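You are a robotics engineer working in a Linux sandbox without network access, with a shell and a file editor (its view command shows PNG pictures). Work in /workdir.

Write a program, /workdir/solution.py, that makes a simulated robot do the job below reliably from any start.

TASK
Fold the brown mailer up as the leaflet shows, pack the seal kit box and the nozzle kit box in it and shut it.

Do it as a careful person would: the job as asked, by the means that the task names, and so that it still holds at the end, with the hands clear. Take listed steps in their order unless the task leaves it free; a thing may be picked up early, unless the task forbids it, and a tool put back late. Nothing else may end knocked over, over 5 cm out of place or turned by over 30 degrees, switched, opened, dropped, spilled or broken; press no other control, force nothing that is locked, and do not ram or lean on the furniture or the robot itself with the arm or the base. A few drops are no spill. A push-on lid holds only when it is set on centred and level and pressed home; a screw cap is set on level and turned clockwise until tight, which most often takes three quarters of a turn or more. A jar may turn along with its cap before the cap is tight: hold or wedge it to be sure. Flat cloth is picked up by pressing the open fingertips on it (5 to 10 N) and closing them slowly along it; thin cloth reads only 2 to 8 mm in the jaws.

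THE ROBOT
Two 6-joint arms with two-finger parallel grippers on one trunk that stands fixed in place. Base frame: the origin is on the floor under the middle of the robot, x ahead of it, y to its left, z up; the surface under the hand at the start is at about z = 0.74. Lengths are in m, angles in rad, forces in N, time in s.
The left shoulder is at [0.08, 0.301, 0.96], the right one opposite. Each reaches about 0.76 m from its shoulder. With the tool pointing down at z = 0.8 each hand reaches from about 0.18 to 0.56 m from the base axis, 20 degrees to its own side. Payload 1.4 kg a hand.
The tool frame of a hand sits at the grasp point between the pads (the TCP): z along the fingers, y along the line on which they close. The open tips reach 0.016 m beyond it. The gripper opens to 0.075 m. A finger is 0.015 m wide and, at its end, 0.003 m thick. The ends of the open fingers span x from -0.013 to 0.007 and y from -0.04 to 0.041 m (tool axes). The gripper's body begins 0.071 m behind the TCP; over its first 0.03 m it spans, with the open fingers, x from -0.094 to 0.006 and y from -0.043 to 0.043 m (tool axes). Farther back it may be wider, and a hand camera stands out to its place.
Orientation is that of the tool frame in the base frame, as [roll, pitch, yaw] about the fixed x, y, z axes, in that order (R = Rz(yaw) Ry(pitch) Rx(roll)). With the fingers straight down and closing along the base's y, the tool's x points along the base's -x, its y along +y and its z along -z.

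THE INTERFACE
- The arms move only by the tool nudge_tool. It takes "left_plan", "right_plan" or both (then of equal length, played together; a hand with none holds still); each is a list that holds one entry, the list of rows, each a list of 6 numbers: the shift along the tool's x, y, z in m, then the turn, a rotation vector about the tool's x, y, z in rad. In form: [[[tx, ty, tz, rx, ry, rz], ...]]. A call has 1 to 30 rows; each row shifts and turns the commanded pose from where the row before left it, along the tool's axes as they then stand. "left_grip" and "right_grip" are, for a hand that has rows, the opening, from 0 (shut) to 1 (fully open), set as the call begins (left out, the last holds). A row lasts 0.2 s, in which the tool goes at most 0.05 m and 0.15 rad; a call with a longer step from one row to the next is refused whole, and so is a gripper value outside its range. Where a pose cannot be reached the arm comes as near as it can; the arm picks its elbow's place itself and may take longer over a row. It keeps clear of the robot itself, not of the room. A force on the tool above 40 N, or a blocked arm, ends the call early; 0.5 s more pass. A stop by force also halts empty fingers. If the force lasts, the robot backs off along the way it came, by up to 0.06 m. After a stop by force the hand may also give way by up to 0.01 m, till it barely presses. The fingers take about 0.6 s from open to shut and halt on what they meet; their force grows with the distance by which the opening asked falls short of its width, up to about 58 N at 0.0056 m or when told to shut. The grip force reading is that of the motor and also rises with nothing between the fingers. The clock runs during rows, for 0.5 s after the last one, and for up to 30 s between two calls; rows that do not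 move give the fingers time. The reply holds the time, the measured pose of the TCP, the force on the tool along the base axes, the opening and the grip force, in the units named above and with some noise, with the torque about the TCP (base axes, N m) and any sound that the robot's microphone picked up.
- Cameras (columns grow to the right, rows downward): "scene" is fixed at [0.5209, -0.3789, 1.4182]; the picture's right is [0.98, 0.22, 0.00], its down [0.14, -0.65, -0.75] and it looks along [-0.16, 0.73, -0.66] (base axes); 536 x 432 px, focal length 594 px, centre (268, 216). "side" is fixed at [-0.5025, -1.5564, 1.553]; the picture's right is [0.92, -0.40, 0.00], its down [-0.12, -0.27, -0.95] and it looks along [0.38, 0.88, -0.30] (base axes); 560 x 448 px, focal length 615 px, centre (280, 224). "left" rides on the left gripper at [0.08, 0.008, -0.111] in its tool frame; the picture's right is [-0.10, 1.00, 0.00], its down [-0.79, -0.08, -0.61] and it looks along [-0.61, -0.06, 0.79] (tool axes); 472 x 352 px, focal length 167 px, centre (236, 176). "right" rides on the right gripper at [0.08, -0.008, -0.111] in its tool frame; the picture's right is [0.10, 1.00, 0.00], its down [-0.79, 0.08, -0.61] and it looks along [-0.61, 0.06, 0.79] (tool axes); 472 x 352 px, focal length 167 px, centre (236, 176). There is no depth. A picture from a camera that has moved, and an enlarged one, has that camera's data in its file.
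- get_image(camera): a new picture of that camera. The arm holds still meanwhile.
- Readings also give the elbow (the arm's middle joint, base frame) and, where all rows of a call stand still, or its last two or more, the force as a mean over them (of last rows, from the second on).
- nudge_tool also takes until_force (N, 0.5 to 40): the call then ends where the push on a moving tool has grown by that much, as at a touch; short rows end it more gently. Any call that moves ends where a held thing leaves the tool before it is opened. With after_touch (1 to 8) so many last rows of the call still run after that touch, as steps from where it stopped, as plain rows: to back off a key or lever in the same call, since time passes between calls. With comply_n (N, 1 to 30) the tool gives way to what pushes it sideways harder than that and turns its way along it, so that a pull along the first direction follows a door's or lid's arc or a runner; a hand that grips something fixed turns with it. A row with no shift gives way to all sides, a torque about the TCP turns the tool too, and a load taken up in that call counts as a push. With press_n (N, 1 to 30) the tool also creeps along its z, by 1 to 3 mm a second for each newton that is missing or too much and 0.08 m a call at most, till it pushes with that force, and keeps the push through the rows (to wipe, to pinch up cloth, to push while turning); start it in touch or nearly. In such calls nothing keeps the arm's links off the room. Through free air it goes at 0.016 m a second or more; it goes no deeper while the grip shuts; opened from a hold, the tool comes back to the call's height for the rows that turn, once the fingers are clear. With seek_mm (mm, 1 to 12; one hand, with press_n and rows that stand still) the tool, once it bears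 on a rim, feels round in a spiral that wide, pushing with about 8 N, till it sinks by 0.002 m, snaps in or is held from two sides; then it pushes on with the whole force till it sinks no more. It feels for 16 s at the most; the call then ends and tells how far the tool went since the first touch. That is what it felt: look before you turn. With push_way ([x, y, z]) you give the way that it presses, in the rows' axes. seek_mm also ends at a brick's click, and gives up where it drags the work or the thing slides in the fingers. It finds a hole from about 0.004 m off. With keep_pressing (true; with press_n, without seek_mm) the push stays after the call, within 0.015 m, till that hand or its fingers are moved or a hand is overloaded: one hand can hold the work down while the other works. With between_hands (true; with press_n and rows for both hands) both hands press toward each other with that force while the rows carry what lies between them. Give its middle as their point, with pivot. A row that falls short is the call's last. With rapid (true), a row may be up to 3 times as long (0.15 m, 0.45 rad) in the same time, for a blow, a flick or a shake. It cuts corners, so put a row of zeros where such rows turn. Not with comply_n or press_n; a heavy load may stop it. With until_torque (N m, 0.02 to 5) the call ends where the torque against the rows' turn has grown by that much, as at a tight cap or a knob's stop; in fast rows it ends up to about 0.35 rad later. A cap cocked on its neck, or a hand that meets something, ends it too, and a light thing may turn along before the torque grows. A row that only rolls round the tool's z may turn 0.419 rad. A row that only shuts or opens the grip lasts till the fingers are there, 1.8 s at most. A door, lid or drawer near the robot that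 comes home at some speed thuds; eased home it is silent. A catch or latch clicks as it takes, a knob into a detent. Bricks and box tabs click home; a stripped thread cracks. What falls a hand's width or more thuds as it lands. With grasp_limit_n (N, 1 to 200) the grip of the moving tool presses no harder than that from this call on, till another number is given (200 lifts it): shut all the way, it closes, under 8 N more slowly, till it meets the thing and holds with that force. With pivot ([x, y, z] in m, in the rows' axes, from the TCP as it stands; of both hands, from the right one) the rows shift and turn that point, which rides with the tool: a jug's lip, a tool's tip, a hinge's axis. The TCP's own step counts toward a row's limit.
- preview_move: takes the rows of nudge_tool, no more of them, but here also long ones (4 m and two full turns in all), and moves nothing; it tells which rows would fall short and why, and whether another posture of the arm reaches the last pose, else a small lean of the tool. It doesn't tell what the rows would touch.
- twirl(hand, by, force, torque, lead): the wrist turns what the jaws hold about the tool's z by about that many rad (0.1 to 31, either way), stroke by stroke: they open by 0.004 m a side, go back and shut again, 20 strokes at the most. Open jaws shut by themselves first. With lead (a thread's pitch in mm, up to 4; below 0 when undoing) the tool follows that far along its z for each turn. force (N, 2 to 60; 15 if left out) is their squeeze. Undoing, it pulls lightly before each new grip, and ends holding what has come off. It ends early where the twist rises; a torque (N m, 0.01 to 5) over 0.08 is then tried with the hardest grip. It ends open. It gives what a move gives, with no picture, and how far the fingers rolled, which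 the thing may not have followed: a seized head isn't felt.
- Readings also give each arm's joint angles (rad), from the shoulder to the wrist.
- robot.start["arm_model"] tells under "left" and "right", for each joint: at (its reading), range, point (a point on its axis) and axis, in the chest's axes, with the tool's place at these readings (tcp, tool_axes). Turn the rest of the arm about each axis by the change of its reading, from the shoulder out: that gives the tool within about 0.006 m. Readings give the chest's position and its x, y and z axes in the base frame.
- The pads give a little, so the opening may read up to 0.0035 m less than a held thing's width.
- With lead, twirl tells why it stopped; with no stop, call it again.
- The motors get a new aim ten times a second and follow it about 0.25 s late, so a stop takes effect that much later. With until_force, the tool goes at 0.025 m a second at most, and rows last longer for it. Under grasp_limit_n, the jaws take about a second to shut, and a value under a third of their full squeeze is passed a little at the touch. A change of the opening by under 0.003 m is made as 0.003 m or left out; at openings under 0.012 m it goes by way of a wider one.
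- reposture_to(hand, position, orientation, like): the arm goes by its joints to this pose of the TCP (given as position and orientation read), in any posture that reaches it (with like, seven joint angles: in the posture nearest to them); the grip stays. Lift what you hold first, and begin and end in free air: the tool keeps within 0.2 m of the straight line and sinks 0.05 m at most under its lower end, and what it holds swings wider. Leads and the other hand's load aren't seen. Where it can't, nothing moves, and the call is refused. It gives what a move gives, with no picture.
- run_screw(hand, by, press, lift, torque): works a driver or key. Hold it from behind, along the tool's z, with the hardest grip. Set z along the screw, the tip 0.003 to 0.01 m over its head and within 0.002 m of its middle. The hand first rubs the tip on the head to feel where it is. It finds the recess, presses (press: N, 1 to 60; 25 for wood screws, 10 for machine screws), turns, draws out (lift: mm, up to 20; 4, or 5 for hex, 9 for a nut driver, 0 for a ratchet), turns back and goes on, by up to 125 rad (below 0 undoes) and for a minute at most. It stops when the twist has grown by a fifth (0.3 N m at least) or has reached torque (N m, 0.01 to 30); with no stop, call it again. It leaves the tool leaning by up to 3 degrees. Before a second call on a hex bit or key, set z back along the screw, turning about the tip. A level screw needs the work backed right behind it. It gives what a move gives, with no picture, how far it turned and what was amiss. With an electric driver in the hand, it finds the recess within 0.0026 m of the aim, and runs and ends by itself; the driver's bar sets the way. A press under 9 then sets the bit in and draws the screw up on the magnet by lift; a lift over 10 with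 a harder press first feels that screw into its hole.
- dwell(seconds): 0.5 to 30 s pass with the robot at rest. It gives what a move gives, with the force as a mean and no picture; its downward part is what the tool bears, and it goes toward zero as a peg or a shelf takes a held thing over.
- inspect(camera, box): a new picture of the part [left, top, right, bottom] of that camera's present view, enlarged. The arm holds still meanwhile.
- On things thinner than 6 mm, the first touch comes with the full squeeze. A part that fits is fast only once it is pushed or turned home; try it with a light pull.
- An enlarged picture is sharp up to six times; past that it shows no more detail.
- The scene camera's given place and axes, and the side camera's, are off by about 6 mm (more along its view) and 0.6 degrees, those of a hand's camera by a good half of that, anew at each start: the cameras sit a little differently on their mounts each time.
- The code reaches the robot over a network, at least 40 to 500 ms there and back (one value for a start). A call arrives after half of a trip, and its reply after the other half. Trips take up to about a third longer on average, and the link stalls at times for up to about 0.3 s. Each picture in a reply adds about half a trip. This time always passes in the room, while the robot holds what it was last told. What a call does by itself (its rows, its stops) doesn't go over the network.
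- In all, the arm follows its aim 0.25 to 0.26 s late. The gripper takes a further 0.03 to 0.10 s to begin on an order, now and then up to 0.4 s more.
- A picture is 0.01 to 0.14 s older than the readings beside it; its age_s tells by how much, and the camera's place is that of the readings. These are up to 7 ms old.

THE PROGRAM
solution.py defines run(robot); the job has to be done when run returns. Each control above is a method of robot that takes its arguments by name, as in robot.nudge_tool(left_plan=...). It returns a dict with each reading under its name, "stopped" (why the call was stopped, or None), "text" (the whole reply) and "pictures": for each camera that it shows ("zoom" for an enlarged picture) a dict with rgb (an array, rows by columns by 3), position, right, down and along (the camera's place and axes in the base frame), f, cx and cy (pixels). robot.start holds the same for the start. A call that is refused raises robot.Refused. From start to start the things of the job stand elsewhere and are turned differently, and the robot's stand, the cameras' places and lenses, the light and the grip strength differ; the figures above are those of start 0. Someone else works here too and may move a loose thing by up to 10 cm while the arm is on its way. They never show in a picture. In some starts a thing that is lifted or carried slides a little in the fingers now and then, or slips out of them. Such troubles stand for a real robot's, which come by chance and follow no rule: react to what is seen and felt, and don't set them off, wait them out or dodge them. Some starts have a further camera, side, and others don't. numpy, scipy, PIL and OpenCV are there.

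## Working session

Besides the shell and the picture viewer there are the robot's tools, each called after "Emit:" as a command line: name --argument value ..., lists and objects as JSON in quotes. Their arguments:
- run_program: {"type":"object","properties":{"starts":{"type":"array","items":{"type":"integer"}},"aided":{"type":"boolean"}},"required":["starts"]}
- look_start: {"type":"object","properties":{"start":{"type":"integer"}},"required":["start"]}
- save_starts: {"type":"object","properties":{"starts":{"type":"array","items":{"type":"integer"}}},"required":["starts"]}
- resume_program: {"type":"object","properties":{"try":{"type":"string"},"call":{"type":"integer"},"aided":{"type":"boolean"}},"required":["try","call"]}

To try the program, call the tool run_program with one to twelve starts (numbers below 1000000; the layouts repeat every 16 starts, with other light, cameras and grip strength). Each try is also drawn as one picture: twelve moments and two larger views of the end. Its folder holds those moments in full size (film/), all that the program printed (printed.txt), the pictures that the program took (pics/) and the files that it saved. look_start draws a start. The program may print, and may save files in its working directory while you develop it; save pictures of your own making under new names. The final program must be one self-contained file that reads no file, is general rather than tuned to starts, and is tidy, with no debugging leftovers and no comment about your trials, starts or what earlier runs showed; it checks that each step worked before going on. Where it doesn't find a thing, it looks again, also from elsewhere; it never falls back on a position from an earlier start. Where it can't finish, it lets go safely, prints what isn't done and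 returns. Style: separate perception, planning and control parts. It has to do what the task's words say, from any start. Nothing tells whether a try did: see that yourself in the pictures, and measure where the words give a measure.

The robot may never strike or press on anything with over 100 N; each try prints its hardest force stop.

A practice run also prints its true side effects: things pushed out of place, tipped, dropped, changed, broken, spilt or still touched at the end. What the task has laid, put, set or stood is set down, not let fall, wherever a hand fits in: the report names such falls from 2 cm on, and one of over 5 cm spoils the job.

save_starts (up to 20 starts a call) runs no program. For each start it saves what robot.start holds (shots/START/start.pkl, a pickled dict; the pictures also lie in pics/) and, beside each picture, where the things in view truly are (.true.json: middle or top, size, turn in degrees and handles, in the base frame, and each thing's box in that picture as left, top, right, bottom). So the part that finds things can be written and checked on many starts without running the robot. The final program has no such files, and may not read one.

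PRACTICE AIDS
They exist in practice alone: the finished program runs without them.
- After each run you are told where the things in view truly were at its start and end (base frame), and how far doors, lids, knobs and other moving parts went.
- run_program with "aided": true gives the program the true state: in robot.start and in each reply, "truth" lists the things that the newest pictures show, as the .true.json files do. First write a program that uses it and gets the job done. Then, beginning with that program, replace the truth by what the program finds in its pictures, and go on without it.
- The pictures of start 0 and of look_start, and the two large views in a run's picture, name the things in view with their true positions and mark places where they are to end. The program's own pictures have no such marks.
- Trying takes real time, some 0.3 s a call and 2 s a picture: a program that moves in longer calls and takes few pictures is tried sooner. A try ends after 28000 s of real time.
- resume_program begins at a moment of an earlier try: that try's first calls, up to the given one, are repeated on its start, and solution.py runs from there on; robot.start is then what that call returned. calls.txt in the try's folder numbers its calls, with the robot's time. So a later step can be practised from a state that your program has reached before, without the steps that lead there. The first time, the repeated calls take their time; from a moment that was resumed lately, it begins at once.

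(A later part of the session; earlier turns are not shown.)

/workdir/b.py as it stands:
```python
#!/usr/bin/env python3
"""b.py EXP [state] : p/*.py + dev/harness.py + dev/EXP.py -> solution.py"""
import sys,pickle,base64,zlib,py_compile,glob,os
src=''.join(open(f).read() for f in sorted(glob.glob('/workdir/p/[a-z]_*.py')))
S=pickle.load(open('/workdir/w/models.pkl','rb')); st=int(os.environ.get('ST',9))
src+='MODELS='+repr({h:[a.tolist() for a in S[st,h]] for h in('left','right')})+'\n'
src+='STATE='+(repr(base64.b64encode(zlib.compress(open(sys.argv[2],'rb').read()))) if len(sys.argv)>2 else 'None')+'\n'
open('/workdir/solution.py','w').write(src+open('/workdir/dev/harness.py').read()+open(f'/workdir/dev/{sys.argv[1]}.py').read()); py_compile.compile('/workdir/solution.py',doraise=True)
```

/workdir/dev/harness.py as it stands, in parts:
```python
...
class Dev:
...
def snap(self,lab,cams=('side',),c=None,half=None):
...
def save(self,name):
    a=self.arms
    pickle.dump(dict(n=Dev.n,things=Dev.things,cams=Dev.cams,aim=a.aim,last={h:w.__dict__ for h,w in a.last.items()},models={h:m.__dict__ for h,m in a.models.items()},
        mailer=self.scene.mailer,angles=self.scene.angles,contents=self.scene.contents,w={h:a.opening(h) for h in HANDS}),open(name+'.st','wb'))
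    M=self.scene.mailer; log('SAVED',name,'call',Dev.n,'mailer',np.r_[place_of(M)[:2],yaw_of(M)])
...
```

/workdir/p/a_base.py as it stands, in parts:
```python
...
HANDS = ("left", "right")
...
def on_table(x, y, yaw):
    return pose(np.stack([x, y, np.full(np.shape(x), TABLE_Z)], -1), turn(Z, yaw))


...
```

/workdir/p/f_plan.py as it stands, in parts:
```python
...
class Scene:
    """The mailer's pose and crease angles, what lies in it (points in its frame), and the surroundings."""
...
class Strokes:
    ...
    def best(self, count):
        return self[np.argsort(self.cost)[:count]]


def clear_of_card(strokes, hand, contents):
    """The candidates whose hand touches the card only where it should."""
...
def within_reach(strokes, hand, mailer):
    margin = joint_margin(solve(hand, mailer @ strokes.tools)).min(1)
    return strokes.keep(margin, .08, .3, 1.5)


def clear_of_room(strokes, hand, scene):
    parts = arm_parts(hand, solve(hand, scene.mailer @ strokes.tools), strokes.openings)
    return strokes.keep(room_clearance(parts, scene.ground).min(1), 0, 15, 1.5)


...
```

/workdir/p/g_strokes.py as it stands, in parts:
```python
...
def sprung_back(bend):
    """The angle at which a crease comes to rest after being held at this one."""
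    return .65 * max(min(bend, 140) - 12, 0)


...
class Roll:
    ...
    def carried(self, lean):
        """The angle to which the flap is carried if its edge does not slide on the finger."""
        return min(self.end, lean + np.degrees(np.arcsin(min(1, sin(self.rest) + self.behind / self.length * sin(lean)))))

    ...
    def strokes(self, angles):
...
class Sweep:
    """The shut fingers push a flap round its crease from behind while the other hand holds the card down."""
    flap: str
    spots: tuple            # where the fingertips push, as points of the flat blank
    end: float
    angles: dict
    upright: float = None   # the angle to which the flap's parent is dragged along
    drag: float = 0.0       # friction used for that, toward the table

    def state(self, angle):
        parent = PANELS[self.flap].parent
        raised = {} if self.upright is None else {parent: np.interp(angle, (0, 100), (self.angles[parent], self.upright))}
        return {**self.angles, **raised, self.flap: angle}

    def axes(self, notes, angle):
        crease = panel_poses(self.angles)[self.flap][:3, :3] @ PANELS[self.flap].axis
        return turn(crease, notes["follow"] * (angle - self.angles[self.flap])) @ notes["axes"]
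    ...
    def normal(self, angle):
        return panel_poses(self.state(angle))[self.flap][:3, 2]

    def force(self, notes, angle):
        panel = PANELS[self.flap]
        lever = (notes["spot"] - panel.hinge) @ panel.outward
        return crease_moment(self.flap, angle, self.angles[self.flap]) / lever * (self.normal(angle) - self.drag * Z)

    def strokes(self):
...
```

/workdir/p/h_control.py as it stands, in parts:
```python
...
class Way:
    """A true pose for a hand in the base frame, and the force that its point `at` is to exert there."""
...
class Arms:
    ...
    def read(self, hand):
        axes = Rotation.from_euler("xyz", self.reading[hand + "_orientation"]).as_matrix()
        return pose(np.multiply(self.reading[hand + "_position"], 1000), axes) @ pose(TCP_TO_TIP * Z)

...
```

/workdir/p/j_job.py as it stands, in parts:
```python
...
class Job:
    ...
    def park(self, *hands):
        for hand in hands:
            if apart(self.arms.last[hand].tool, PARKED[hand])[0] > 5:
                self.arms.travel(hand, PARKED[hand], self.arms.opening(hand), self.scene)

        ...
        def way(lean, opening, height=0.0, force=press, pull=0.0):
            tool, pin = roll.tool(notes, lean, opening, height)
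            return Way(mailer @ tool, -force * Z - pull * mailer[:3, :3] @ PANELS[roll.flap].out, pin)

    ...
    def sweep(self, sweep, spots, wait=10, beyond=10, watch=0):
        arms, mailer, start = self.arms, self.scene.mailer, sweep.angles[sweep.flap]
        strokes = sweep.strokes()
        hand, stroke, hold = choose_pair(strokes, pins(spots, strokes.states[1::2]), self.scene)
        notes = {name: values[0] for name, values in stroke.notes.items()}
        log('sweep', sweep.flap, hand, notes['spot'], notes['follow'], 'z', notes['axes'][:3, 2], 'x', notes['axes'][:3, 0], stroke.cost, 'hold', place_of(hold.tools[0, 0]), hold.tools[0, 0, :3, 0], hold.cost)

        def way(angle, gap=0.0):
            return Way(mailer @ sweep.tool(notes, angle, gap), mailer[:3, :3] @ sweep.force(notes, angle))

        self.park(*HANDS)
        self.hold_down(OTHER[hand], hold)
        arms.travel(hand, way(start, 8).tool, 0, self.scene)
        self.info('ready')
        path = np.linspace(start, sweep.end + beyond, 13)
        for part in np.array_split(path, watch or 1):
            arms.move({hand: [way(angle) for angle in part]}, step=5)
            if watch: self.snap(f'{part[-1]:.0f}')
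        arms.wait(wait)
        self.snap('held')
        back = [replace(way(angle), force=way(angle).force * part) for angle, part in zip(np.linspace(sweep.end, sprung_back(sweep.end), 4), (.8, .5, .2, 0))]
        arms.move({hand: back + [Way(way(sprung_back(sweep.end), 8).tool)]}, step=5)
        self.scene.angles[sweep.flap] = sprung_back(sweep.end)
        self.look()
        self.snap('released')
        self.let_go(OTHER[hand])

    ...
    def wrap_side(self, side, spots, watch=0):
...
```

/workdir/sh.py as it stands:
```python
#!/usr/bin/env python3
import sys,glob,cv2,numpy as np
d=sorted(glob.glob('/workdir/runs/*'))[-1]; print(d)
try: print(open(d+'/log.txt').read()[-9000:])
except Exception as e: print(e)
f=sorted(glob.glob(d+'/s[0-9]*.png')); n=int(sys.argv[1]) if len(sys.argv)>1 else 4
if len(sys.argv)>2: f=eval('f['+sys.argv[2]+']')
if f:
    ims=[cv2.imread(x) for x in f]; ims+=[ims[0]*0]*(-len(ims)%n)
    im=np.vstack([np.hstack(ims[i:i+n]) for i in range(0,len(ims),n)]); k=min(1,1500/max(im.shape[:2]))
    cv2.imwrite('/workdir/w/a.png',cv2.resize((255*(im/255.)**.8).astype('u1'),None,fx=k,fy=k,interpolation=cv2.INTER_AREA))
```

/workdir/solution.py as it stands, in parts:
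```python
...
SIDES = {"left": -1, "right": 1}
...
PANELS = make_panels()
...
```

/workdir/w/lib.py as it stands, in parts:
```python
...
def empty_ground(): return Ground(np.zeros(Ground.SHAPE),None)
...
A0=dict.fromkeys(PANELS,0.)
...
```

Emit:
resume_program --try "runs/035_start9" --call 109 --aided true

```text
start 9: the program ran to its end; ended at 354 s after 66 calls; force stops 0; side effects: none; picture: runs/037_start9/film.png
truly, at the start (base frame, m): brown mailer middle [0.389, -0.088, 0.741], turned -99.0 degrees; seal kit box middle [0.572, 0.161, 0.75], turned -174.0 degrees; brown mailer inside top [0.393, -0.089, 0.743], turned -99.0 degrees; nozzle kit box middle [0.255, -0.316, 0.75], turned -52.0 degrees; brown mailer right wall top middle [0.365, -0.241, 0.741], turned to -0.0 degrees (shut 90.0, open 0.0); brown mailer right inner wall middle [0.36, -0.275, 0.741], turned to -0.0 degrees (shut 90.0, open 0.0); brown mailer right front ear middle [0.292, -0.182, 0.741], turned to -0.0 degrees (shut 90.0, open 0.0); brown mailer right outer wall middle [0.371, -0.207, 0.741], turned to -0.0 degrees (shut 90.0, open 0.0); brown mailer right back ear middle [0.453, -0.207, 0.741], turned to 0.0 degrees (shut 90.0, open 0.0); brown mailer front wall middle [0.308, -0.075, 0.741], turned to 0.0 degrees (shut 90.0, open 0.0); inlet valve middle [0.182, -0.37, 0.753], turned -135.0 degrees; inlet valve middle [0.224, -0.412, 0.753], turned -110.0 degrees; brown mailer back wall middle [0.471, -0.101, 0.741], turned to -0.0 degrees (shut 90.0, open 0.0); inlet valve middle [0.267, -0.455, 0.753], turned -85.0 degrees; brown mailer right lid wing middle [0.536, -0.213, 0.741], turned to 0.0 degrees (shut 90.0, open 0.0); brown mailer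 left front ear middle [0.325, 0.031, 0.741], turned to -0.0 degrees (shut 90.0, open 0.0)
truly, at the end (base frame, m): brown mailer middle [0.402, -0.023, 0.741], turned -93.0 degrees; seal kit box middle [0.572, 0.161, 0.75], turned -174.0 degrees; brown mailer inside top [0.406, -0.023, 0.743], turned -93.0 degrees; nozzle kit box middle [0.255, -0.316, 0.75], turned -52.0 degrees; brown mailer right outer wall middle [0.396, -0.142, 0.741], turned to -0.0 degrees (shut 90.0, open 0.0); brown mailer left back ear middle [0.448, 0.063, 0.778], turned to 83.2 degrees (shut 90.0, open 0.0); brown mailer right wall top middle [0.394, -0.177, 0.742], turned to 0.2 degrees (shut 90.0, open 0.0); brown mailer left outer wall middle [0.409, 0.097, 0.742], turned to 0.4 degrees (shut 90.0, open 0.0); brown mailer right front ear middle [0.339, -0.127, 0.771], turned to -0.9 degrees (shut 90.0, open 0.0); brown mailer left wall top middle [0.411, 0.132, 0.742], turned to 1.0 degrees (shut 90.0, open 0.0); brown mailer right inner wall middle [0.392, -0.207, 0.757], turned to 29.7 degrees (shut 90.0, open 0.0); brown mailer left front ear middle [0.35, 0.088, 0.771], turned to -0.9 degrees (shut 90.0, open 0.0); brown mailer right back ear middle [0.459, -0.133, 0.769], turned to -1.2 degrees (shut 90.0, open 0.0); brown mailer left inner wall middle [0.412, 0.162, 0.758], turned to 29.6 degrees (shut 90.0, open 0.0); brown mailer left lid wing middle [0.496, 0.073, 0.848], turned to 0.2 degrees (shut 90.0, open 0.0); brown mailer back wall middle [0.465, -0.026, 0.771], turned to 69.4 degrees (shut 90.0, open 0.0)
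truly, parts that move: brown mailer right wall top turns from 90 (shut) to 0 (open) degrees: -0 at the start, -0.2 to 0.2 on the way, 0.2 at the end; brown mailer right inner wall turns from 90 (shut) to 0 (open) degrees: -0 at the start, -0 to 29.9 on the way, 29.7 at the end; brown mailer right front ear turns from 90 (shut) to 0 (open) degrees: -0 at the start, -0.9 to -0 on the way, -0.9 at the end; brown mailer right outer wall turns from 90 (shut) to 0 (open) degrees: -0 at the start, -0 to 0.1 on the way, -0 at the end; brown mailer right back ear turns from 90 (shut) to 0 (open) degrees: 0 at the start, -1.2 to 0.3 on the way, -1.2 at the end; brown mailer front wall turns from 90 (shut) to 0 (open) degrees: 0 at the start, 0 to 79.4 on the way, 78.4 at the end; brown mailer back wall turns from 90 (shut) to 0 (open) degrees: -0 at the start, -0.1 to 138.7 on the way, 69.4 at the end; brown mailer right lid wing turns from 90 (shut) to 0 (open) degrees: 0 at the start, 0 to 0.8 on the way, 0.7 at the end
```

```bash
cd /workdir; ./sh.py 5 | grep -v 'options\|ready' | cut -c1-190
```

```text
/workdir/runs/037_start9
hoist right {'x': 0.0, 'flip': 1.0, 'pitch': -15.0, 'lean': 0.0} [0.2] hold [-134.5  -27.7    6.2] [0.8 0.4 0.5] [ 0.3  0.4 -0.9] [1.6]
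[120] (15, 6, 69.0) L [-135.   -33.3    1.7] err[-0.5 -5.6 -4.5] F[ 0.4 -1.8 18.5] w0.0 R [ -3.2 207.3  75.4] err[-3.2  2.  -5.1] F[-2.   0.4 -2.2] w1.9
       dM=[-0.2  1.   0.3] tilt=0 tuck=72 lt=1 li=30 lid=6 front=79 back=11
[123] (55, 7, 28.0) L [-133.7  -33.6    2.8] err[ 0.8 -5.9 -3.4] F[ 0.2 -0.2 18. ] w0.0 R [ -0.1 144.  166.2] err[-0.1  9.7 -1.8] F[ 6.8 -1.  -2.7] w2.1
       dM=[ 0.6 -4.2 -1.5] tilt=4 tuck=37 lt=1 lo=1 li=30 lid=10 front=79 back=42
[126] (95, 6, -11) L [-133.5  -33.4    1.8] err[ 1.  -5.7 -4.4] F[ 0.4 -0.3 16.4] w0.0 R [ -0.5  28.7 192.6] err[-0.5  1.6  3.6] F[-3.   1.7  3.4] w2.1
       dM=[ 0.8 -3.3 -1.2] tilt=1 tuck=-8 lt=1 li=30 lid=8 front=79 back=91
[129] (130, 5, -30) L [-133.5  -33.4    1.8] err[ 1.  -5.7 -4.4] F[ 0.8 -0.3 17.1] w0.0 R [ -0.9 -69.9 149.4] err[-0.9 -3.5  3.2] F[-3.7  0.6  2.2] w2.1
       dM=[ 1.  -3.2 -1.4] tilt=0 tuck=-31 lt=1 li=30 lid=7 front=79 back=128
[131] (146, 5, -33) L [-133.5  -33.4    1.8] err[ 1.  -5.7 -4.4] F[ 0.1  0.2 17.7] w0.0 R [  -1.1 -102.9  112.5] err[-1.1 -2.5  3.7] F[1.3 0.8 3. ] w2.1
       dM=[ 1.2 -3.1 -1.3] tilt=0 tuck=-36 lt=1 li=30 lbe=-4 lid=16 front=79 back=138
[140] released L [-134.3  -29.9   12.8] err[ 0.8 -2.  -3.4] F[-0.7  3.9 -3.3] w0.0 R [  7.5  59.8 225.9] err[-0.4 -0.3 -3.6] F[-0.3 -0.2  0.4] w30.1
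       dM=[0. 0. 0.] tilt=0 lt=1 tuck=1 li=30 lbe=-1 lid=4 front=79 back=81 rbe=-1
SAVED back call 141 mailer [ 375.3  -35.7 -138.3]
carry left {'x': -28.0, 'flip': -1.0, 'pitch': 0.0} [0.1]
[151] gripped L [-28.3 -57.   40.5] err[-0.3  1.3  0.5] F[0.2 0.6 0. ] w2.7
[154] carried L [-29.6 -66.4  75.7] err[-1.6 -1.1 -3.7] F[-1.6  0.2 -1.3] w25.6
       dM=[ 2.5  2.5 -1.1] tilt=0 front=78 back=78 lid=4 lbe=-1 lt=1 li=30 tuck=1
SAVED carried call 157 mailer [402.4 -22.5 -93.1]
sweep left back ear left [-120.   78.] 0.2 z [ 0.6  0.2 -0.8] x [ 0.6 -0.7  0.3] [1.2] hold [114.1 -11.6   4. ] [ 0.9  0.5 -0.2] [0.9]
[167] held L [-57.8  34.6  32.4] err[-0.9  3.5  3.7] F[-1.5 -1.   0.3] w0.0 R [115.8 -13.2   2.6] err[ 1.7 -1.6 -1.4] F[ 0.5 -1.1 12.6] w0.0
       dM=[ 0.1  0.  -0. ] tilt=0 lbe=140 ri=30 rbe=-1 back=69 lt=1 front=78
[171] released L [-103.1   20.3   31.6] err[1.5 0.1 1.5] F[-0.4 -1.4  0.5] w0.0 R [115.9 -13.2   2.6] err[ 1.7 -1.6 -1.4] F[ 1.  -1.2 13. ] w0.0
       dM=[ 0.1 -0.   0. ] tilt=0 lbe=83 lt=1 ri=30 rbe=-1 li=30 back=69
ABORT the arms cannot make the stroke together
[173] abort L [-103.    20.4   31.6] err[1.6 0.1 1.5] F[-0.5 -0.   0.8] w0.0 R [115.7 -11.3  10.9] err[ 1.6  0.3 -3.1] F[-0.5  1.7 -1.1] w0.0
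       dM=[ 0.  0. -0.] tilt=0 lbe=83 lt=1 ri=30 rbe=-1 li=30 back=69
took 107.01
```

View /workdir/w/a.png

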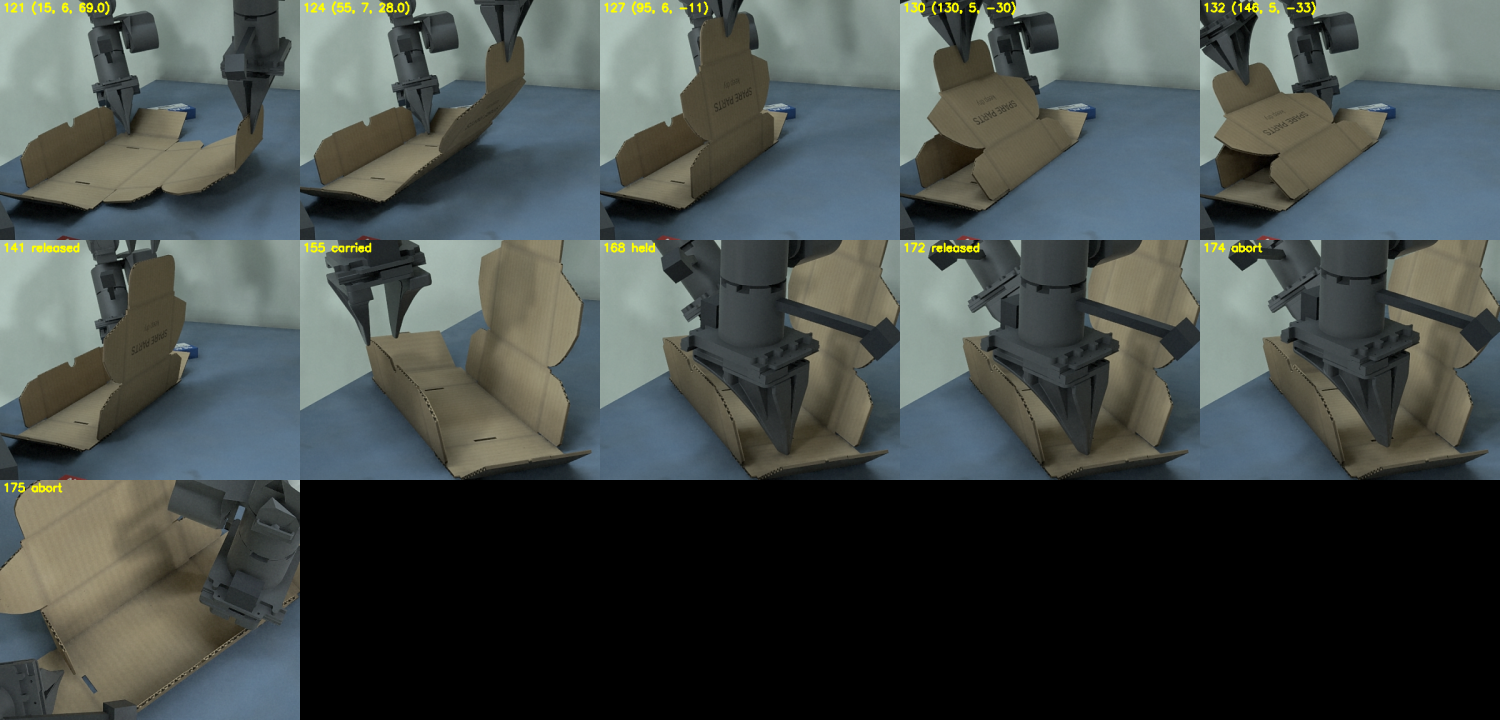

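```bash
cd /workdir
cat > w/u3.py <<'E'
exec(open('/workdir/w/lib.py').read())
name='right back ear'; s=1
for back,up,inner in((78,88,30),(69,88,30),(69,None,30),(62,None,30),(69,88,0)):
  A={**A0,'front':78,'back':back,'lid':4,'left back ear':83,'left inner':inner,'right inner':inner}
  sc=Scene(on_table(402,-22,-93),A,empty_ground())
  for spot in((120,68),(120,78),(124,84)):
    st=Sweep(name,(spot,),140,A,up,.6).strokes()
    a=within_reach(st,'right',sc.mailer); b=clear_of_room(a,'right',sc); c=clear_of_card(b,'right',sc.contents); c0=clear_of_card(st,'right',sc.contents)
    print(back,up,inner,spot,len(st),'card only',len(c0),'reach',len(a),'room',len(b),'card',len(c),(c.cost.min().round(2),c.best(1).tools[0,1,:3,2],c.best(1).tools[0,1,:3,0],c.best(1).notes['follow']) if len(c) else '')
E
python3 w/u3.py 2>&1 | sed 's/np.float64//g;s/array//g'
```

```text
78 88 30 (120, 68) 1776 card only 76 reach 594 room 473 card 14 ((0.82), ([-0.6 ,  0.22, -0.77]), ([-0.61, -0.74,  0.27]), ([0.2]))
78 88 30 (120, 78) 1776 card only 166 reach 593 room 506 card 28 ((1.22), ([-0.77,  0.  , -0.64]), ([-0.17, -0.97,  0.2 ]), ([0.4]))
78 88 30 (124, 84) 1776 card only 270 reach 584 room 523 card 47 ((0.77), ([-0.77,  0.  , -0.64]), ([-0.17, -0.97,  0.2 ]), ([0.4]))
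69 88 30 (120, 68) 1176 card only 79 reach 395 room 268 card 5 ((1.63), ([-0.64,  0.  , -0.77]), ([-0.38, -0.87,  0.32]), ([0.4]))
69 88 30 (120, 78) 1176 card only 147 reach 393 room 286 card 14 ((1.17), ([-0.77,  0.  , -0.64]), ([-0., -1., -0.]), ([0.6]))
69 88 30 (124, 84) 1176 card only 223 reach 393 room 308 card 21 ((0.74), ([-0.77,  0.  , -0.64]), ([-0.32, -0.87,  0.38]), ([0.4]))
69 None 30 (120, 68) 1728 card only 234 reach 510 room 381 card 34 ((0.55), ([-0.77,  0.  , -0.64]), ([ 0.17, -0.97, -0.2 ]), ([0.6]))
69 None 30 (120, 78) 1728 card only 363 reach 502 room 395 card 52 ((0.47), ([-0.77,  0.  , -0.64]), ([-0., -1., -0.]), ([0.4]))
69 None 30 (124, 84) 1728 card only 471 reach 500 room 415 card 70 ((0.44), ([-0.64,  0.  , -0.77]), ([-0.54, -0.71,  0.45]), ([0.2]))
62 None 30 (120, 68) 1536 card only 235 reach 389 room 273 card 36 ((0.44), ([-0.77,  0.  , -0.64]), ([-0., -1., -0.]), ([0.4]))
62 None 30 (120, 78) 1536 card only 360 reach 385 room 298 card 45 ((0.44), ([-0.77,  0.  , -0.64]), ([ 0.17, -0.97, -0.2 ]), ([0.4]))
62 None 30 (124, 84) 1536 card only 467 reach 382 room 314 card 66 ((0.28), ([-0.64,  0.  , -0.77]), ([-0.54, -0.71,  0.45]), ([0.2]))
69 88 0 (120, 68) 1176 card only 123 reach 395 room 268 card 7 ((1.63), ([-0.64,  0.  , -0.77]), ([-0.38, -0.87,  0.32]), ([0.4]))
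69 88 0 (120, 78) 1176 card only 203 reach 393 room 286 card 17 ((1.17), ([-0.77,  0.  , -0.64]), ([-0., -1., -0.]), ([0.6]))
69 88 0 (124, 84) 1176 card only 266 reach 393 room 308 card 25 ((0.74), ([-0.77,  0.  , -0.64]), ([-0.32, -0.87,  0.38]), ([0.4]))
```

```bash
cd /workdir; grep options runs/037_start9/log.txt | tail -2; python3 - <<'E'
s=open('/workdir/p/g_strokes.py').read()
s=s.replace('''    upright: float = None   # the angle to which the flap's parent is dragged along
    drag: float = 0.0       # friction used for that, toward the table
''','').replace('''        parent = PANELS[self.flap].parent
        raised = {} if self.upright is None else {parent: np.interp(angle, (0, 100), (self.angles[parent], self.upright))}
        return {**self.angles, **raised, self.flap: angle}
''','''        return {**self.angles, self.flap: angle}
''').replace("(self.normal(angle) - self.drag * Z)","self.normal(angle)")
open('/workdir/p/g_strokes.py','w').write(s)
s=open('/workdir/p/j_job.py').read()
s=s.replace('''        back = [replace(way(angle), force=way(angle).force * part) for angle, part in zip(np.linspace(sweep.end, sprung_back(sweep.end), 4), (.8, .5, .2, 0))]
''','''        back = [Way(way(angle).tool) for angle in np.linspace(sweep.end, sprung_back(sweep.end), 4)]
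''')
open('/workdir/p/j_job.py','w').write(s)
E
cat > dev/e4.py <<'E'
def main(j):
    Dev.c,Dev.half=(0,0,60),150
    for name in ('right back ear','right front ear','left front ear'):
        s=SIDES[name.split()[0]]; y=-1 if 'front' in name else 1
        spots=[(-s*x,-5,3,x/200) for x in(35,70)]+[(-s*125,-10,3,.6)]
        j.sweep(Sweep(name,((s*122,66*y),(s*122,76*y)),140,dict(j.scene.angles)),spots)
    j.park(*HANDS); j.snap('ears',('side','scene')); j.save('ears')
    Dev.c,Dev.half=(90,0,60),130
    j.wrap_side('right',[(-x,-5,3,x/200) for x in(35,70)]+[(-125,-10,3,.6)],1); j.park(*HANDS); j.snap('side',('side','scene')); j.save('right')
E
python3 - <<'E'
import pickle
d=pickle.load(open('/workdir/runs/037_start9/carried.st','rb')); print(d['n'])
E
sed -i "s/for name in ('right back ear',/for name in ('left back ear','right back ear',/" dev/e4.py
./b.py e4 runs/037_start9/carried.st && ./dry.py | cut -c1-200
```

```text
   options left 0 [] 0
   options right 0 [] 0
157
   options left 69 [0.5] 244
   options right 0 [] 0
sweep left back ear left [-122.   76.] 0.2 z [ 0.6  0.2 -0.8] x [ 0.6 -0.7  0.3] [0.5] hold [119.1 -11.6   4. ] [ 0.9  0.5 -0.2] [0.7]
   options left 0 [] 0
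   options right 22 [0.5] 220
sweep right back ear right [122.  76.] 0.2 z [-0.6  0.2 -0.8] x [-0.6 -0.7  0.3] [0.5] hold [-120.   -13.2    4. ] [-0.9  0.5 -0.2] [0.7]
   options left 0 [] 0
   options right 267 [0.] 220
sweep right front ear right [122. -66.] 0.2 z [-0.3  0.4 -0.9] x [-0.9 -0.3  0.2] [0.2] hold [-64.   -6.    5.2] [-0.8  0.5 -0.3] [0.6]
   options left 268 [0.1] 168
   options right 0 [] 0
sweep left front ear left [-122.  -66.] 0.0 z [ 0.3 -0.  -0.9] x [ 0.9 -0.3  0.3] [0.1] hold [119.1 -11.6   4. ] [-0.9 -0.5  0.2] [0.7]
SAVED ears call 231 mailer [402.4 -22.5 -93.1]
   options left 0 [] 0
   options right 3 [1.] 163
wrap right right {'y': 0.0, 'flip': 1.0, 'pitch': -30.0} [1.] hold [-125.  -10.    3.] [ 0.9 -0.5 -0. ] [-0.  0. -1.] [0.6]
SAVED right call 275 mailer [402.4 -22.5 -93.1]
took 13.19
```

Emit:
resume_program --try "runs/037_start9" --call 157 --aided true

```text
start 9: the program ran to its end; ended at 561 s after 117 calls; force stops 0; side effects: none; picture: runs/038_start9/film.png
truly, at the start (base frame, m): brown mailer middle [0.389, -0.088, 0.741], turned -99.0 degrees; seal kit box middle [0.572, 0.161, 0.75], turned -174.0 degrees; brown mailer inside top [0.393, -0.089, 0.743], turned -99.0 degrees; nozzle kit box middle [0.255, -0.316, 0.75], turned -52.0 degrees; brown mailer right wall top middle [0.365, -0.241, 0.741], turned to -0.0 degrees (shut 90.0, open 0.0); brown mailer right inner wall middle [0.36, -0.275, 0.741], turned to -0.0 degrees (shut 90.0, open 0.0); brown mailer right front ear middle [0.292, -0.182, 0.741], turned to -0.0 degrees (shut 90.0, open 0.0); brown mailer right outer wall middle [0.371, -0.207, 0.741], turned to -0.0 degrees (shut 90.0, open 0.0); brown mailer right back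 ear middle [0.453, -0.207, 0.741], turned to 0.0 degrees (shut 90.0, open 0.0); brown mailer front wall middle [0.308, -0.075, 0.741], turned to 0.0 degrees (shut 90.0, open 0.0); inlet valve middle [0.182, -0.37, 0.753], turned -135.0 degrees; inlet valve middle [0.224, -0.412, 0.753], turned -110.0 degrees; brown mailer back wall middle [0.471, -0.101, 0.741], turned to -0.0 degrees (shut 90.0, open 0.0); inlet valve middle [0.267, -0.455, 0.753], turned -85.0 degrees; brown mailer right lid wing middle [0.536, -0.213, 0.741], turned to 0.0 degrees (shut 90.0, open 0.0); brown mailer left front ear middle [0.325, 0.031, 0.741], turned to -0.0 degrees (shut 90.0, open 0.0)
truly, at the end (base frame, m): brown mailer middle [0.387, -0.005, 0.742], turned -97.0 degrees; seal kit box middle [0.572, 0.161, 0.75], turned -174.0 degrees; brown mailer inside top [0.391, -0.005, 0.743], turned -97.0 degrees; nozzle kit box middle [0.255, -0.316, 0.75], turned -52.0 degrees; inlet valve middle [0.224, -0.412, 0.753], turned -110.0 degrees; inlet valve middle [0.267, -0.455, 0.753], turned -85.0 degrees; inlet valve middle [0.182, -0.37, 0.753], turned -135.0 degrees; brown mailer right inner wall middle [0.365, -0.176, 0.77], turned to 61.3 degrees (shut 90.0, open 0.0); brown mailer right lid wing middle [0.442, -0.113, 0.853], turned to -0.6 degrees (shut 90.0, open 0.0); brown mailer left inner wall middle [0.41, 0.179, 0.757], turned to 29.4 degrees (shut 90.0, open 0.0); brown mailer right wall top middle [0.367, -0.158, 0.742], turned to -0.0 degrees (shut 90.0, open 0.0); leaflet middle [0.34, -0.662, 0.873], turned -135.0 degrees; brown mailer right front ear middle [0.314, -0.104, 0.77], turned to 0.9 degrees (shut 90.0, open 0.0); brown mailer left wall top middle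 [0.406, 0.149, 0.742], turned to 1.1 degrees (shut 90.0, open 0.0); brown mailer left lid wing middle [0.468, 0.086, 0.853], turned to -1.3 degrees (shut 90.0, open 0.0); brown mailer right outer wall middle [0.372, -0.124, 0.742], turned to 0.8 degrees (shut 90.0, open 0.0)
truly, parts that move: brown mailer right wall top turns from 90 (shut) to 0 (open) degrees: -0 at the start, -0.2 to 12.2 on the way, -0 at the end; brown mailer right inner wall turns from 90 (shut) to 0 (open) degrees: -0 at the start, -0 to 116 on the way, 61.3 at the end; brown mailer right front ear turns from 90 (shut) to 0 (open) degrees: -0 at the start, -0.9 to 1 on the way, 0.9 at the end; brown mailer right outer wall turns from 90 (shut) to 0 (open) degrees: -0 at the start, -0.7 to 2.6 on the way, 0.8 at the end; brown mailer right back ear turns from 90 (shut) to 0 (open) degrees: 0 at the start, -1.2 to 14.5 on the way, 8.6 at the end; brown mailer front wall turns from 90 (shut) to 0 (open) degrees: 0 at the start, 0 to 79.4 on the way, 74.1 at the end; brown mailer back wall turns from 90 (shut) to 0 (open) degrees: -0 at the start, -0.1 to 138.7 on the way, 80 at the end; brown mailer right lid wing turns from 90 (shut) to 0 (open) degrees: 0 at the start, -2.3 to 0.8 on the way, -0.6 at the end
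```

```bash
cd /workdir; ./sh.py 5 '7:' | grep -v 'options\|ready' | cut -c1-190; python3 - <<'E'
import pickle
d=pickle.load(open('/workdir/runs/037_start9/carried.st','rb'))
for n,t in d['things'].items(): print(n,t['centre'],t['size'],t['foot_top_z'])
E
```

```text
/workdir/runs/038_start9
sweep left back ear left [-122.   76.] 0.2 z [ 0.6  0.2 -0.8] x [ 0.6 -0.7  0.3] [0.5] hold [119.1 -11.6   4. ] [ 0.9  0.5 -0.2] [0.7]
[167] held L [-52.3  42.4  39. ] err[2.6 7.2 8.9] F[-1.4 -0.8  1.1] w0.0 R [121.9 -13.7   2.7] err[ 2.8 -2.  -1.3] F[ 0.2  0.6 12.8] w0.0
       dM=[ 0.2 -0.   0. ] tilt=0 lbe=147 ri=30 back=66 rbe=-1 lid=4 front=78
[171] released L [-103.1   24.    35. ] err[2.  1.5 2.2] F[ 0.4 -0.9  1.2] w0.0 R [121.8 -13.6   2.7] err[ 2.8 -2.  -1.3] F[ 1.  -0.1 12.8] w0.0
       dM=[ 0. -0.  0.] tilt=0 lbe=88 ri=30 lt=1 rbe=-1 li=30 back=66
sweep right back ear right [122.  76.] 0.0 z [-0.3  0.  -0.9] x [-0.9 -0.   0.3] [1.2] hold [-125.  -10.    3.] [ 0.9 -0.5 -0. ] [0.6]
[184] held L [-128.7  -10.8    4.4] err[-3.7 -0.8  1.4] F[-1.2 -0.1 16.4] w0.0 R [64.  73.2 57.5] err[ 8.3 32.7 24.1] F[ 8.7 -1.4  4.7] w0.0
       dM=[-4.1  2.   1. ] tilt=11 lo=3 rbe=14 lt=8 lbe=88 li=30 rw=-2 back=88 lw=-1 lid=2
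[188] released L [-126.5  -11.1    1.6] err[-3.7 -4.1 -1.4] F[ 0.4  0.2 11.7] w0.0 R [101.6  52.3  41.1] err[-2.7  5.5  2.9] F[ 0.4  1.  -0.3] w0.0
       dM=[-0. -0. -0.] tilt=4 rbe=14 lo=3 lt=2 lbe=88 li=30 ri=29 back=93
sweep right front ear right [122. -66.] 0.0 z [-0.5  0.2 -0.9] x [-0.8 -0.5  0.3] [0.1] hold [-121.    -9.7    3.6] [ 0.9 -0.5  0.1] [0.7]
[201] held L [-123.6  -11.8    1. ] err[-2.7 -2.1 -2.6] F[-0.6  0.1 12.9] w0.0 R [ 55.5 -41.4  20.1] err[ -1.4 -11.8  -0.7] F[-0.2 -0.2  0.1] w0.0
       dM=[-15.4  -7.   -0.5] tilt=0 rfe=1 lt=1 lbe=88 li=29 front=78 rbe=10 ri=29 lw=-1
[205] released L [-108.    -5.9    1. ] err[-2.5 -2.1 -2.6] F[-0.5 -1.1 13.6] w0.0 R [118.9 -10.7  21.5] err[-1.3  1.3 -1.2] F[-0.2  0.7 -0.5] w0.0
       dM=[0. 0. 0.] tilt=0 rfe=1 lt=1 lbe=88 ri=29 rbe=10 li=29 lw=-1
sweep left front ear left [-122.  -66.] 0.0 z [ 0.5  0.2 -0.9] x [ 0.8 -0.5  0.3] [0.1] hold [125.4  -7.2   3.5] [-0.9 -0.5 -0. ] [0.7]
[218] held L [-55.1 -37.1  18.7] err[ 1.8 -7.5 -2.1] F[-1.1  2.1  0.2] w0.0 R [129.5  -9.5   1.6] err[ 4.1 -2.3 -1.9] F[ 0.5 -0.6 12.8] w0.0
       dM=[ 0.3  0.  -0. ] tilt=0 lfe=157 ri=29 front=74 rbe=10 lbe=88 lt=1 back=81
[222] released L [-104.   -19.2   21.8] err[ 0.8  1.1 -0.9] F[ 0.2  1.1 -0.6] w0.0 R [129.2  -9.6   1.6] err[ 4.  -2.3 -1.9] F[ 1.   0.  11.4] w0.0
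       dM=[-0. -0.  0.] tilt=0 lfe=94 ri=29 lt=1 lbe=88 rbe=10 li=29 front=74 lw=-1
[228] ears
       dM=[-0.3 -0.  -0. ] tilt=0 ri=29 li=29 lt=1 lw=-1 lfe=94
SAVED ears call 230 mailer [387.   -4.3 -97.2]
wrap right right {'y': -12.0, 'flip': 1.0, 'pitch': -30.0} [3.2] hold [-119.1   -8.2    4. ] [ 1.  -0.   0.1] [ 0.1  0.1 -1. ] [0.7]
[236] (0, 29.400000000000002) L [-122.1  -11.3    1.5] err[-3.  -3.1 -2.5] F[-0.  -0.6 13.4] w0.0 R [198.6  -9.9  15.1] err[0.3 2.1 2.2] F[0.7 0.2 1. ] w0.0
       dM=[-0. -0.  0.] tilt=0 ri=30 lt=1 lfe=94 lbe=88 li=29 lw=-1 rbe=10 front=74
[239] (15, 33) L [-122.1  -11.3    1.5] err[-3.  -3.1 -2.5] F[-1.4 -1.3 13.6] w0.0 R [188.6  -9.3  44.7] err[-0.8  2.7  1.7] F[ 0.7  0.8 -2.3] w11.8
       dM=[-0.5 -0.1 -0. ] tilt=4 lo=4 ri=40 lt=1 lfe=94 lbe=88 rt=4 li=29 ro=3 rbe=10 lw=-1 front=74
[242] (37, 39) L [-122.1  -11.3    1.5] err[-3.  -3.1 -2.5] F[-0.4 -1.2 13.1] w0.0 R [170.8  -9.   69.9] err[0.  3.  1.5] F[ 3.   0.2 -0.7] w39.8
       dM=[-1.6 -0.2 -0.1] tilt=10 lo=10 ri=65 lt=1 lfe=94 rt=12 lbe=88 li=29 ro=3 rbe=10 lw=-1 front=74
[245] (65, 48) L [-122.1  -11.3    1.5] err[-3.  -3.1 -2.5] F[-0.  -0.6 13.4] w0.0 R [129.  -10.1  81.2] err[1.6 1.9 0.1] F[ 0.7 -1.6 -1.9] w65.8
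       dM=[-0.1 -0.  -0. ] tilt=1 lo=1 lt=1 lfe=94 ri=84 lbe=88 li=29 rt=10 ro=3 rbe=10 lw=-1
[248] (90, 72) L [-122.1  -11.3    1.5] err[-3.  -3.1 -2.5] F[-0.1 -0.8 13.8] w0.0 R [ 66.1 -13.7  65.4] err[-2.3 -1.7 -0.2] F[ 3.6 -2.6  3.8] w60.0
       dM=[-0. -0.  0.] tilt=0 lt=1 lfe=94 lbe=88 li=29 rbe=9 front=74 ri=61
[251] (90, 105) L [-122.1  -11.3    1.5] err[-3.  -3.1 -2.5] F[-1.4 -0.4 14.2] w0.0 R [ 62.9 -12.1  48.3] err[-3.4 -0.1  2. ] F[ 0.2  0.  -0.8] w55.9
       dM=[-0. -0.  0.] tilt=0 lt=1 lfe=94 lbe=88 li=29 rbe=9 front=74 ri=61
[254] (90, 135) L [-122.1  -11.3    1.5] err[-3.  -3.1 -2.5] F[-0.5 -1.3 13.2] w0.0 R [ 62.9 -10.9  38.9] err[-7.7  1.1  4.7] F[ 0.5 -0.4  0.8] w40.0
       dM=[ 0. -0. -0.] tilt=0 lt=1 lfe=94 lbe=88 li=29 rbe=9 front=74 back=80 ri=61
[256] (90, 150) L [-122.1  -11.3    1.5] err[-3.  -3.1 -2.5] F[-0.6 -1.1 13.1] w0.0 R [67.4 -9.6 34.9] err[-7.   2.4  5. ] F[ 2.4 -0.6  0. ] w31.0
       dM=[ 0. -0. -0.] tilt=0 lt=1 lfe=94 lbe=88 li=29 rbe=9 front=74 ri=61 back=80
[258] (90, 165) L [-122.   -11.3    1.5] err[-2.9 -3.1 -2.5] F[-0.8 -1.3 13. ] w0.0 R [71.2 -8.6 30.3] err[-8.1  3.4  3.8] F[ 2.  -0.6  0.3] w21.0
       dM=[ 0. -0. -0.] tilt=0 lt=1 lfe=94 lbe=88 li=29 rbe=9 front=74 ri=61 back=80
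[260] (90, 180) L [-122.   -11.3    1.5] err[-2.9 -3.1 -2.5] F[-0.8 -0.8 13.7] w0.0 R [76.1 -8.1 28.8] err[-8.5  3.9  4. ] F[-0.2  1.2 -0.7] w10.0
       dM=[ 0. -0. -0.] tilt=0 lt=1 lfe=94 lbe=88 li=29 rbe=9 front=74 ri=61 back=80
[262] pinched L [-122.   -11.3    1.5] err[-2.9 -3.1 -2.5] F[-1.2 -1.2 13.3] w0.0 R [77.  -8.6 27.9] err[-7.6  3.4  3.1] F[1.2 0.2 0.1] w0.0
       dM=[ 0. -0. -0.] tilt=0 lt=1 lfe=94 lbe=88 li=29 rbe=9 front=74 ri=61 back=80
[267] released L [-122.   -11.2    1.5] err[-3.  -3.  -2.5] F[-0.7 -1.2 13.9] w0.0 R [ 85.5 -37.2  71.5] err[ 0.9  2.3 -0.9] F[-0.   1.  -0.9] w30.0
       dM=[-0. -0.  0.] tilt=0 lt=1 lfe=94 lbe=88 li=29 front=74 ri=61 rbe=9
[272] side
       dM=[0.4 0.  0. ] tilt=0 ri=61 li=29 lt=1 lw=-1
SAVED right call 274 mailer [387.   -4.3 -97.2]
took 184.07

seal kit box [0.572, 0.161, 0.75] [0.085, 0.048, 0.02] [0.74, 0.76]
nozzle kit box [0.255, -0.316, 0.75] [0.095, 0.042, 0.02] [0.74, 0.76]
inlet valve[ 0.2 -0.4] [0.224, -0.412, 0.753] [0.02, 0.02, 0.026] [0.74, 0.766]
inlet valve[ 0.3 -0.5] [0.267, -0.455, 0.753] [0.02, 0.02, 0.026] [0.74, 0.766]
leaflet[ 0.3 -0.7] [0.34, -0.662, 0.873] [0.42, 0.193, 0.265] [0.74, 1.005]
leaflet[ 0.7 -0.3] [0.696, -0.336, 0.873] [0.42, 0.193, 0.265] [0.74, 1.005]
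```

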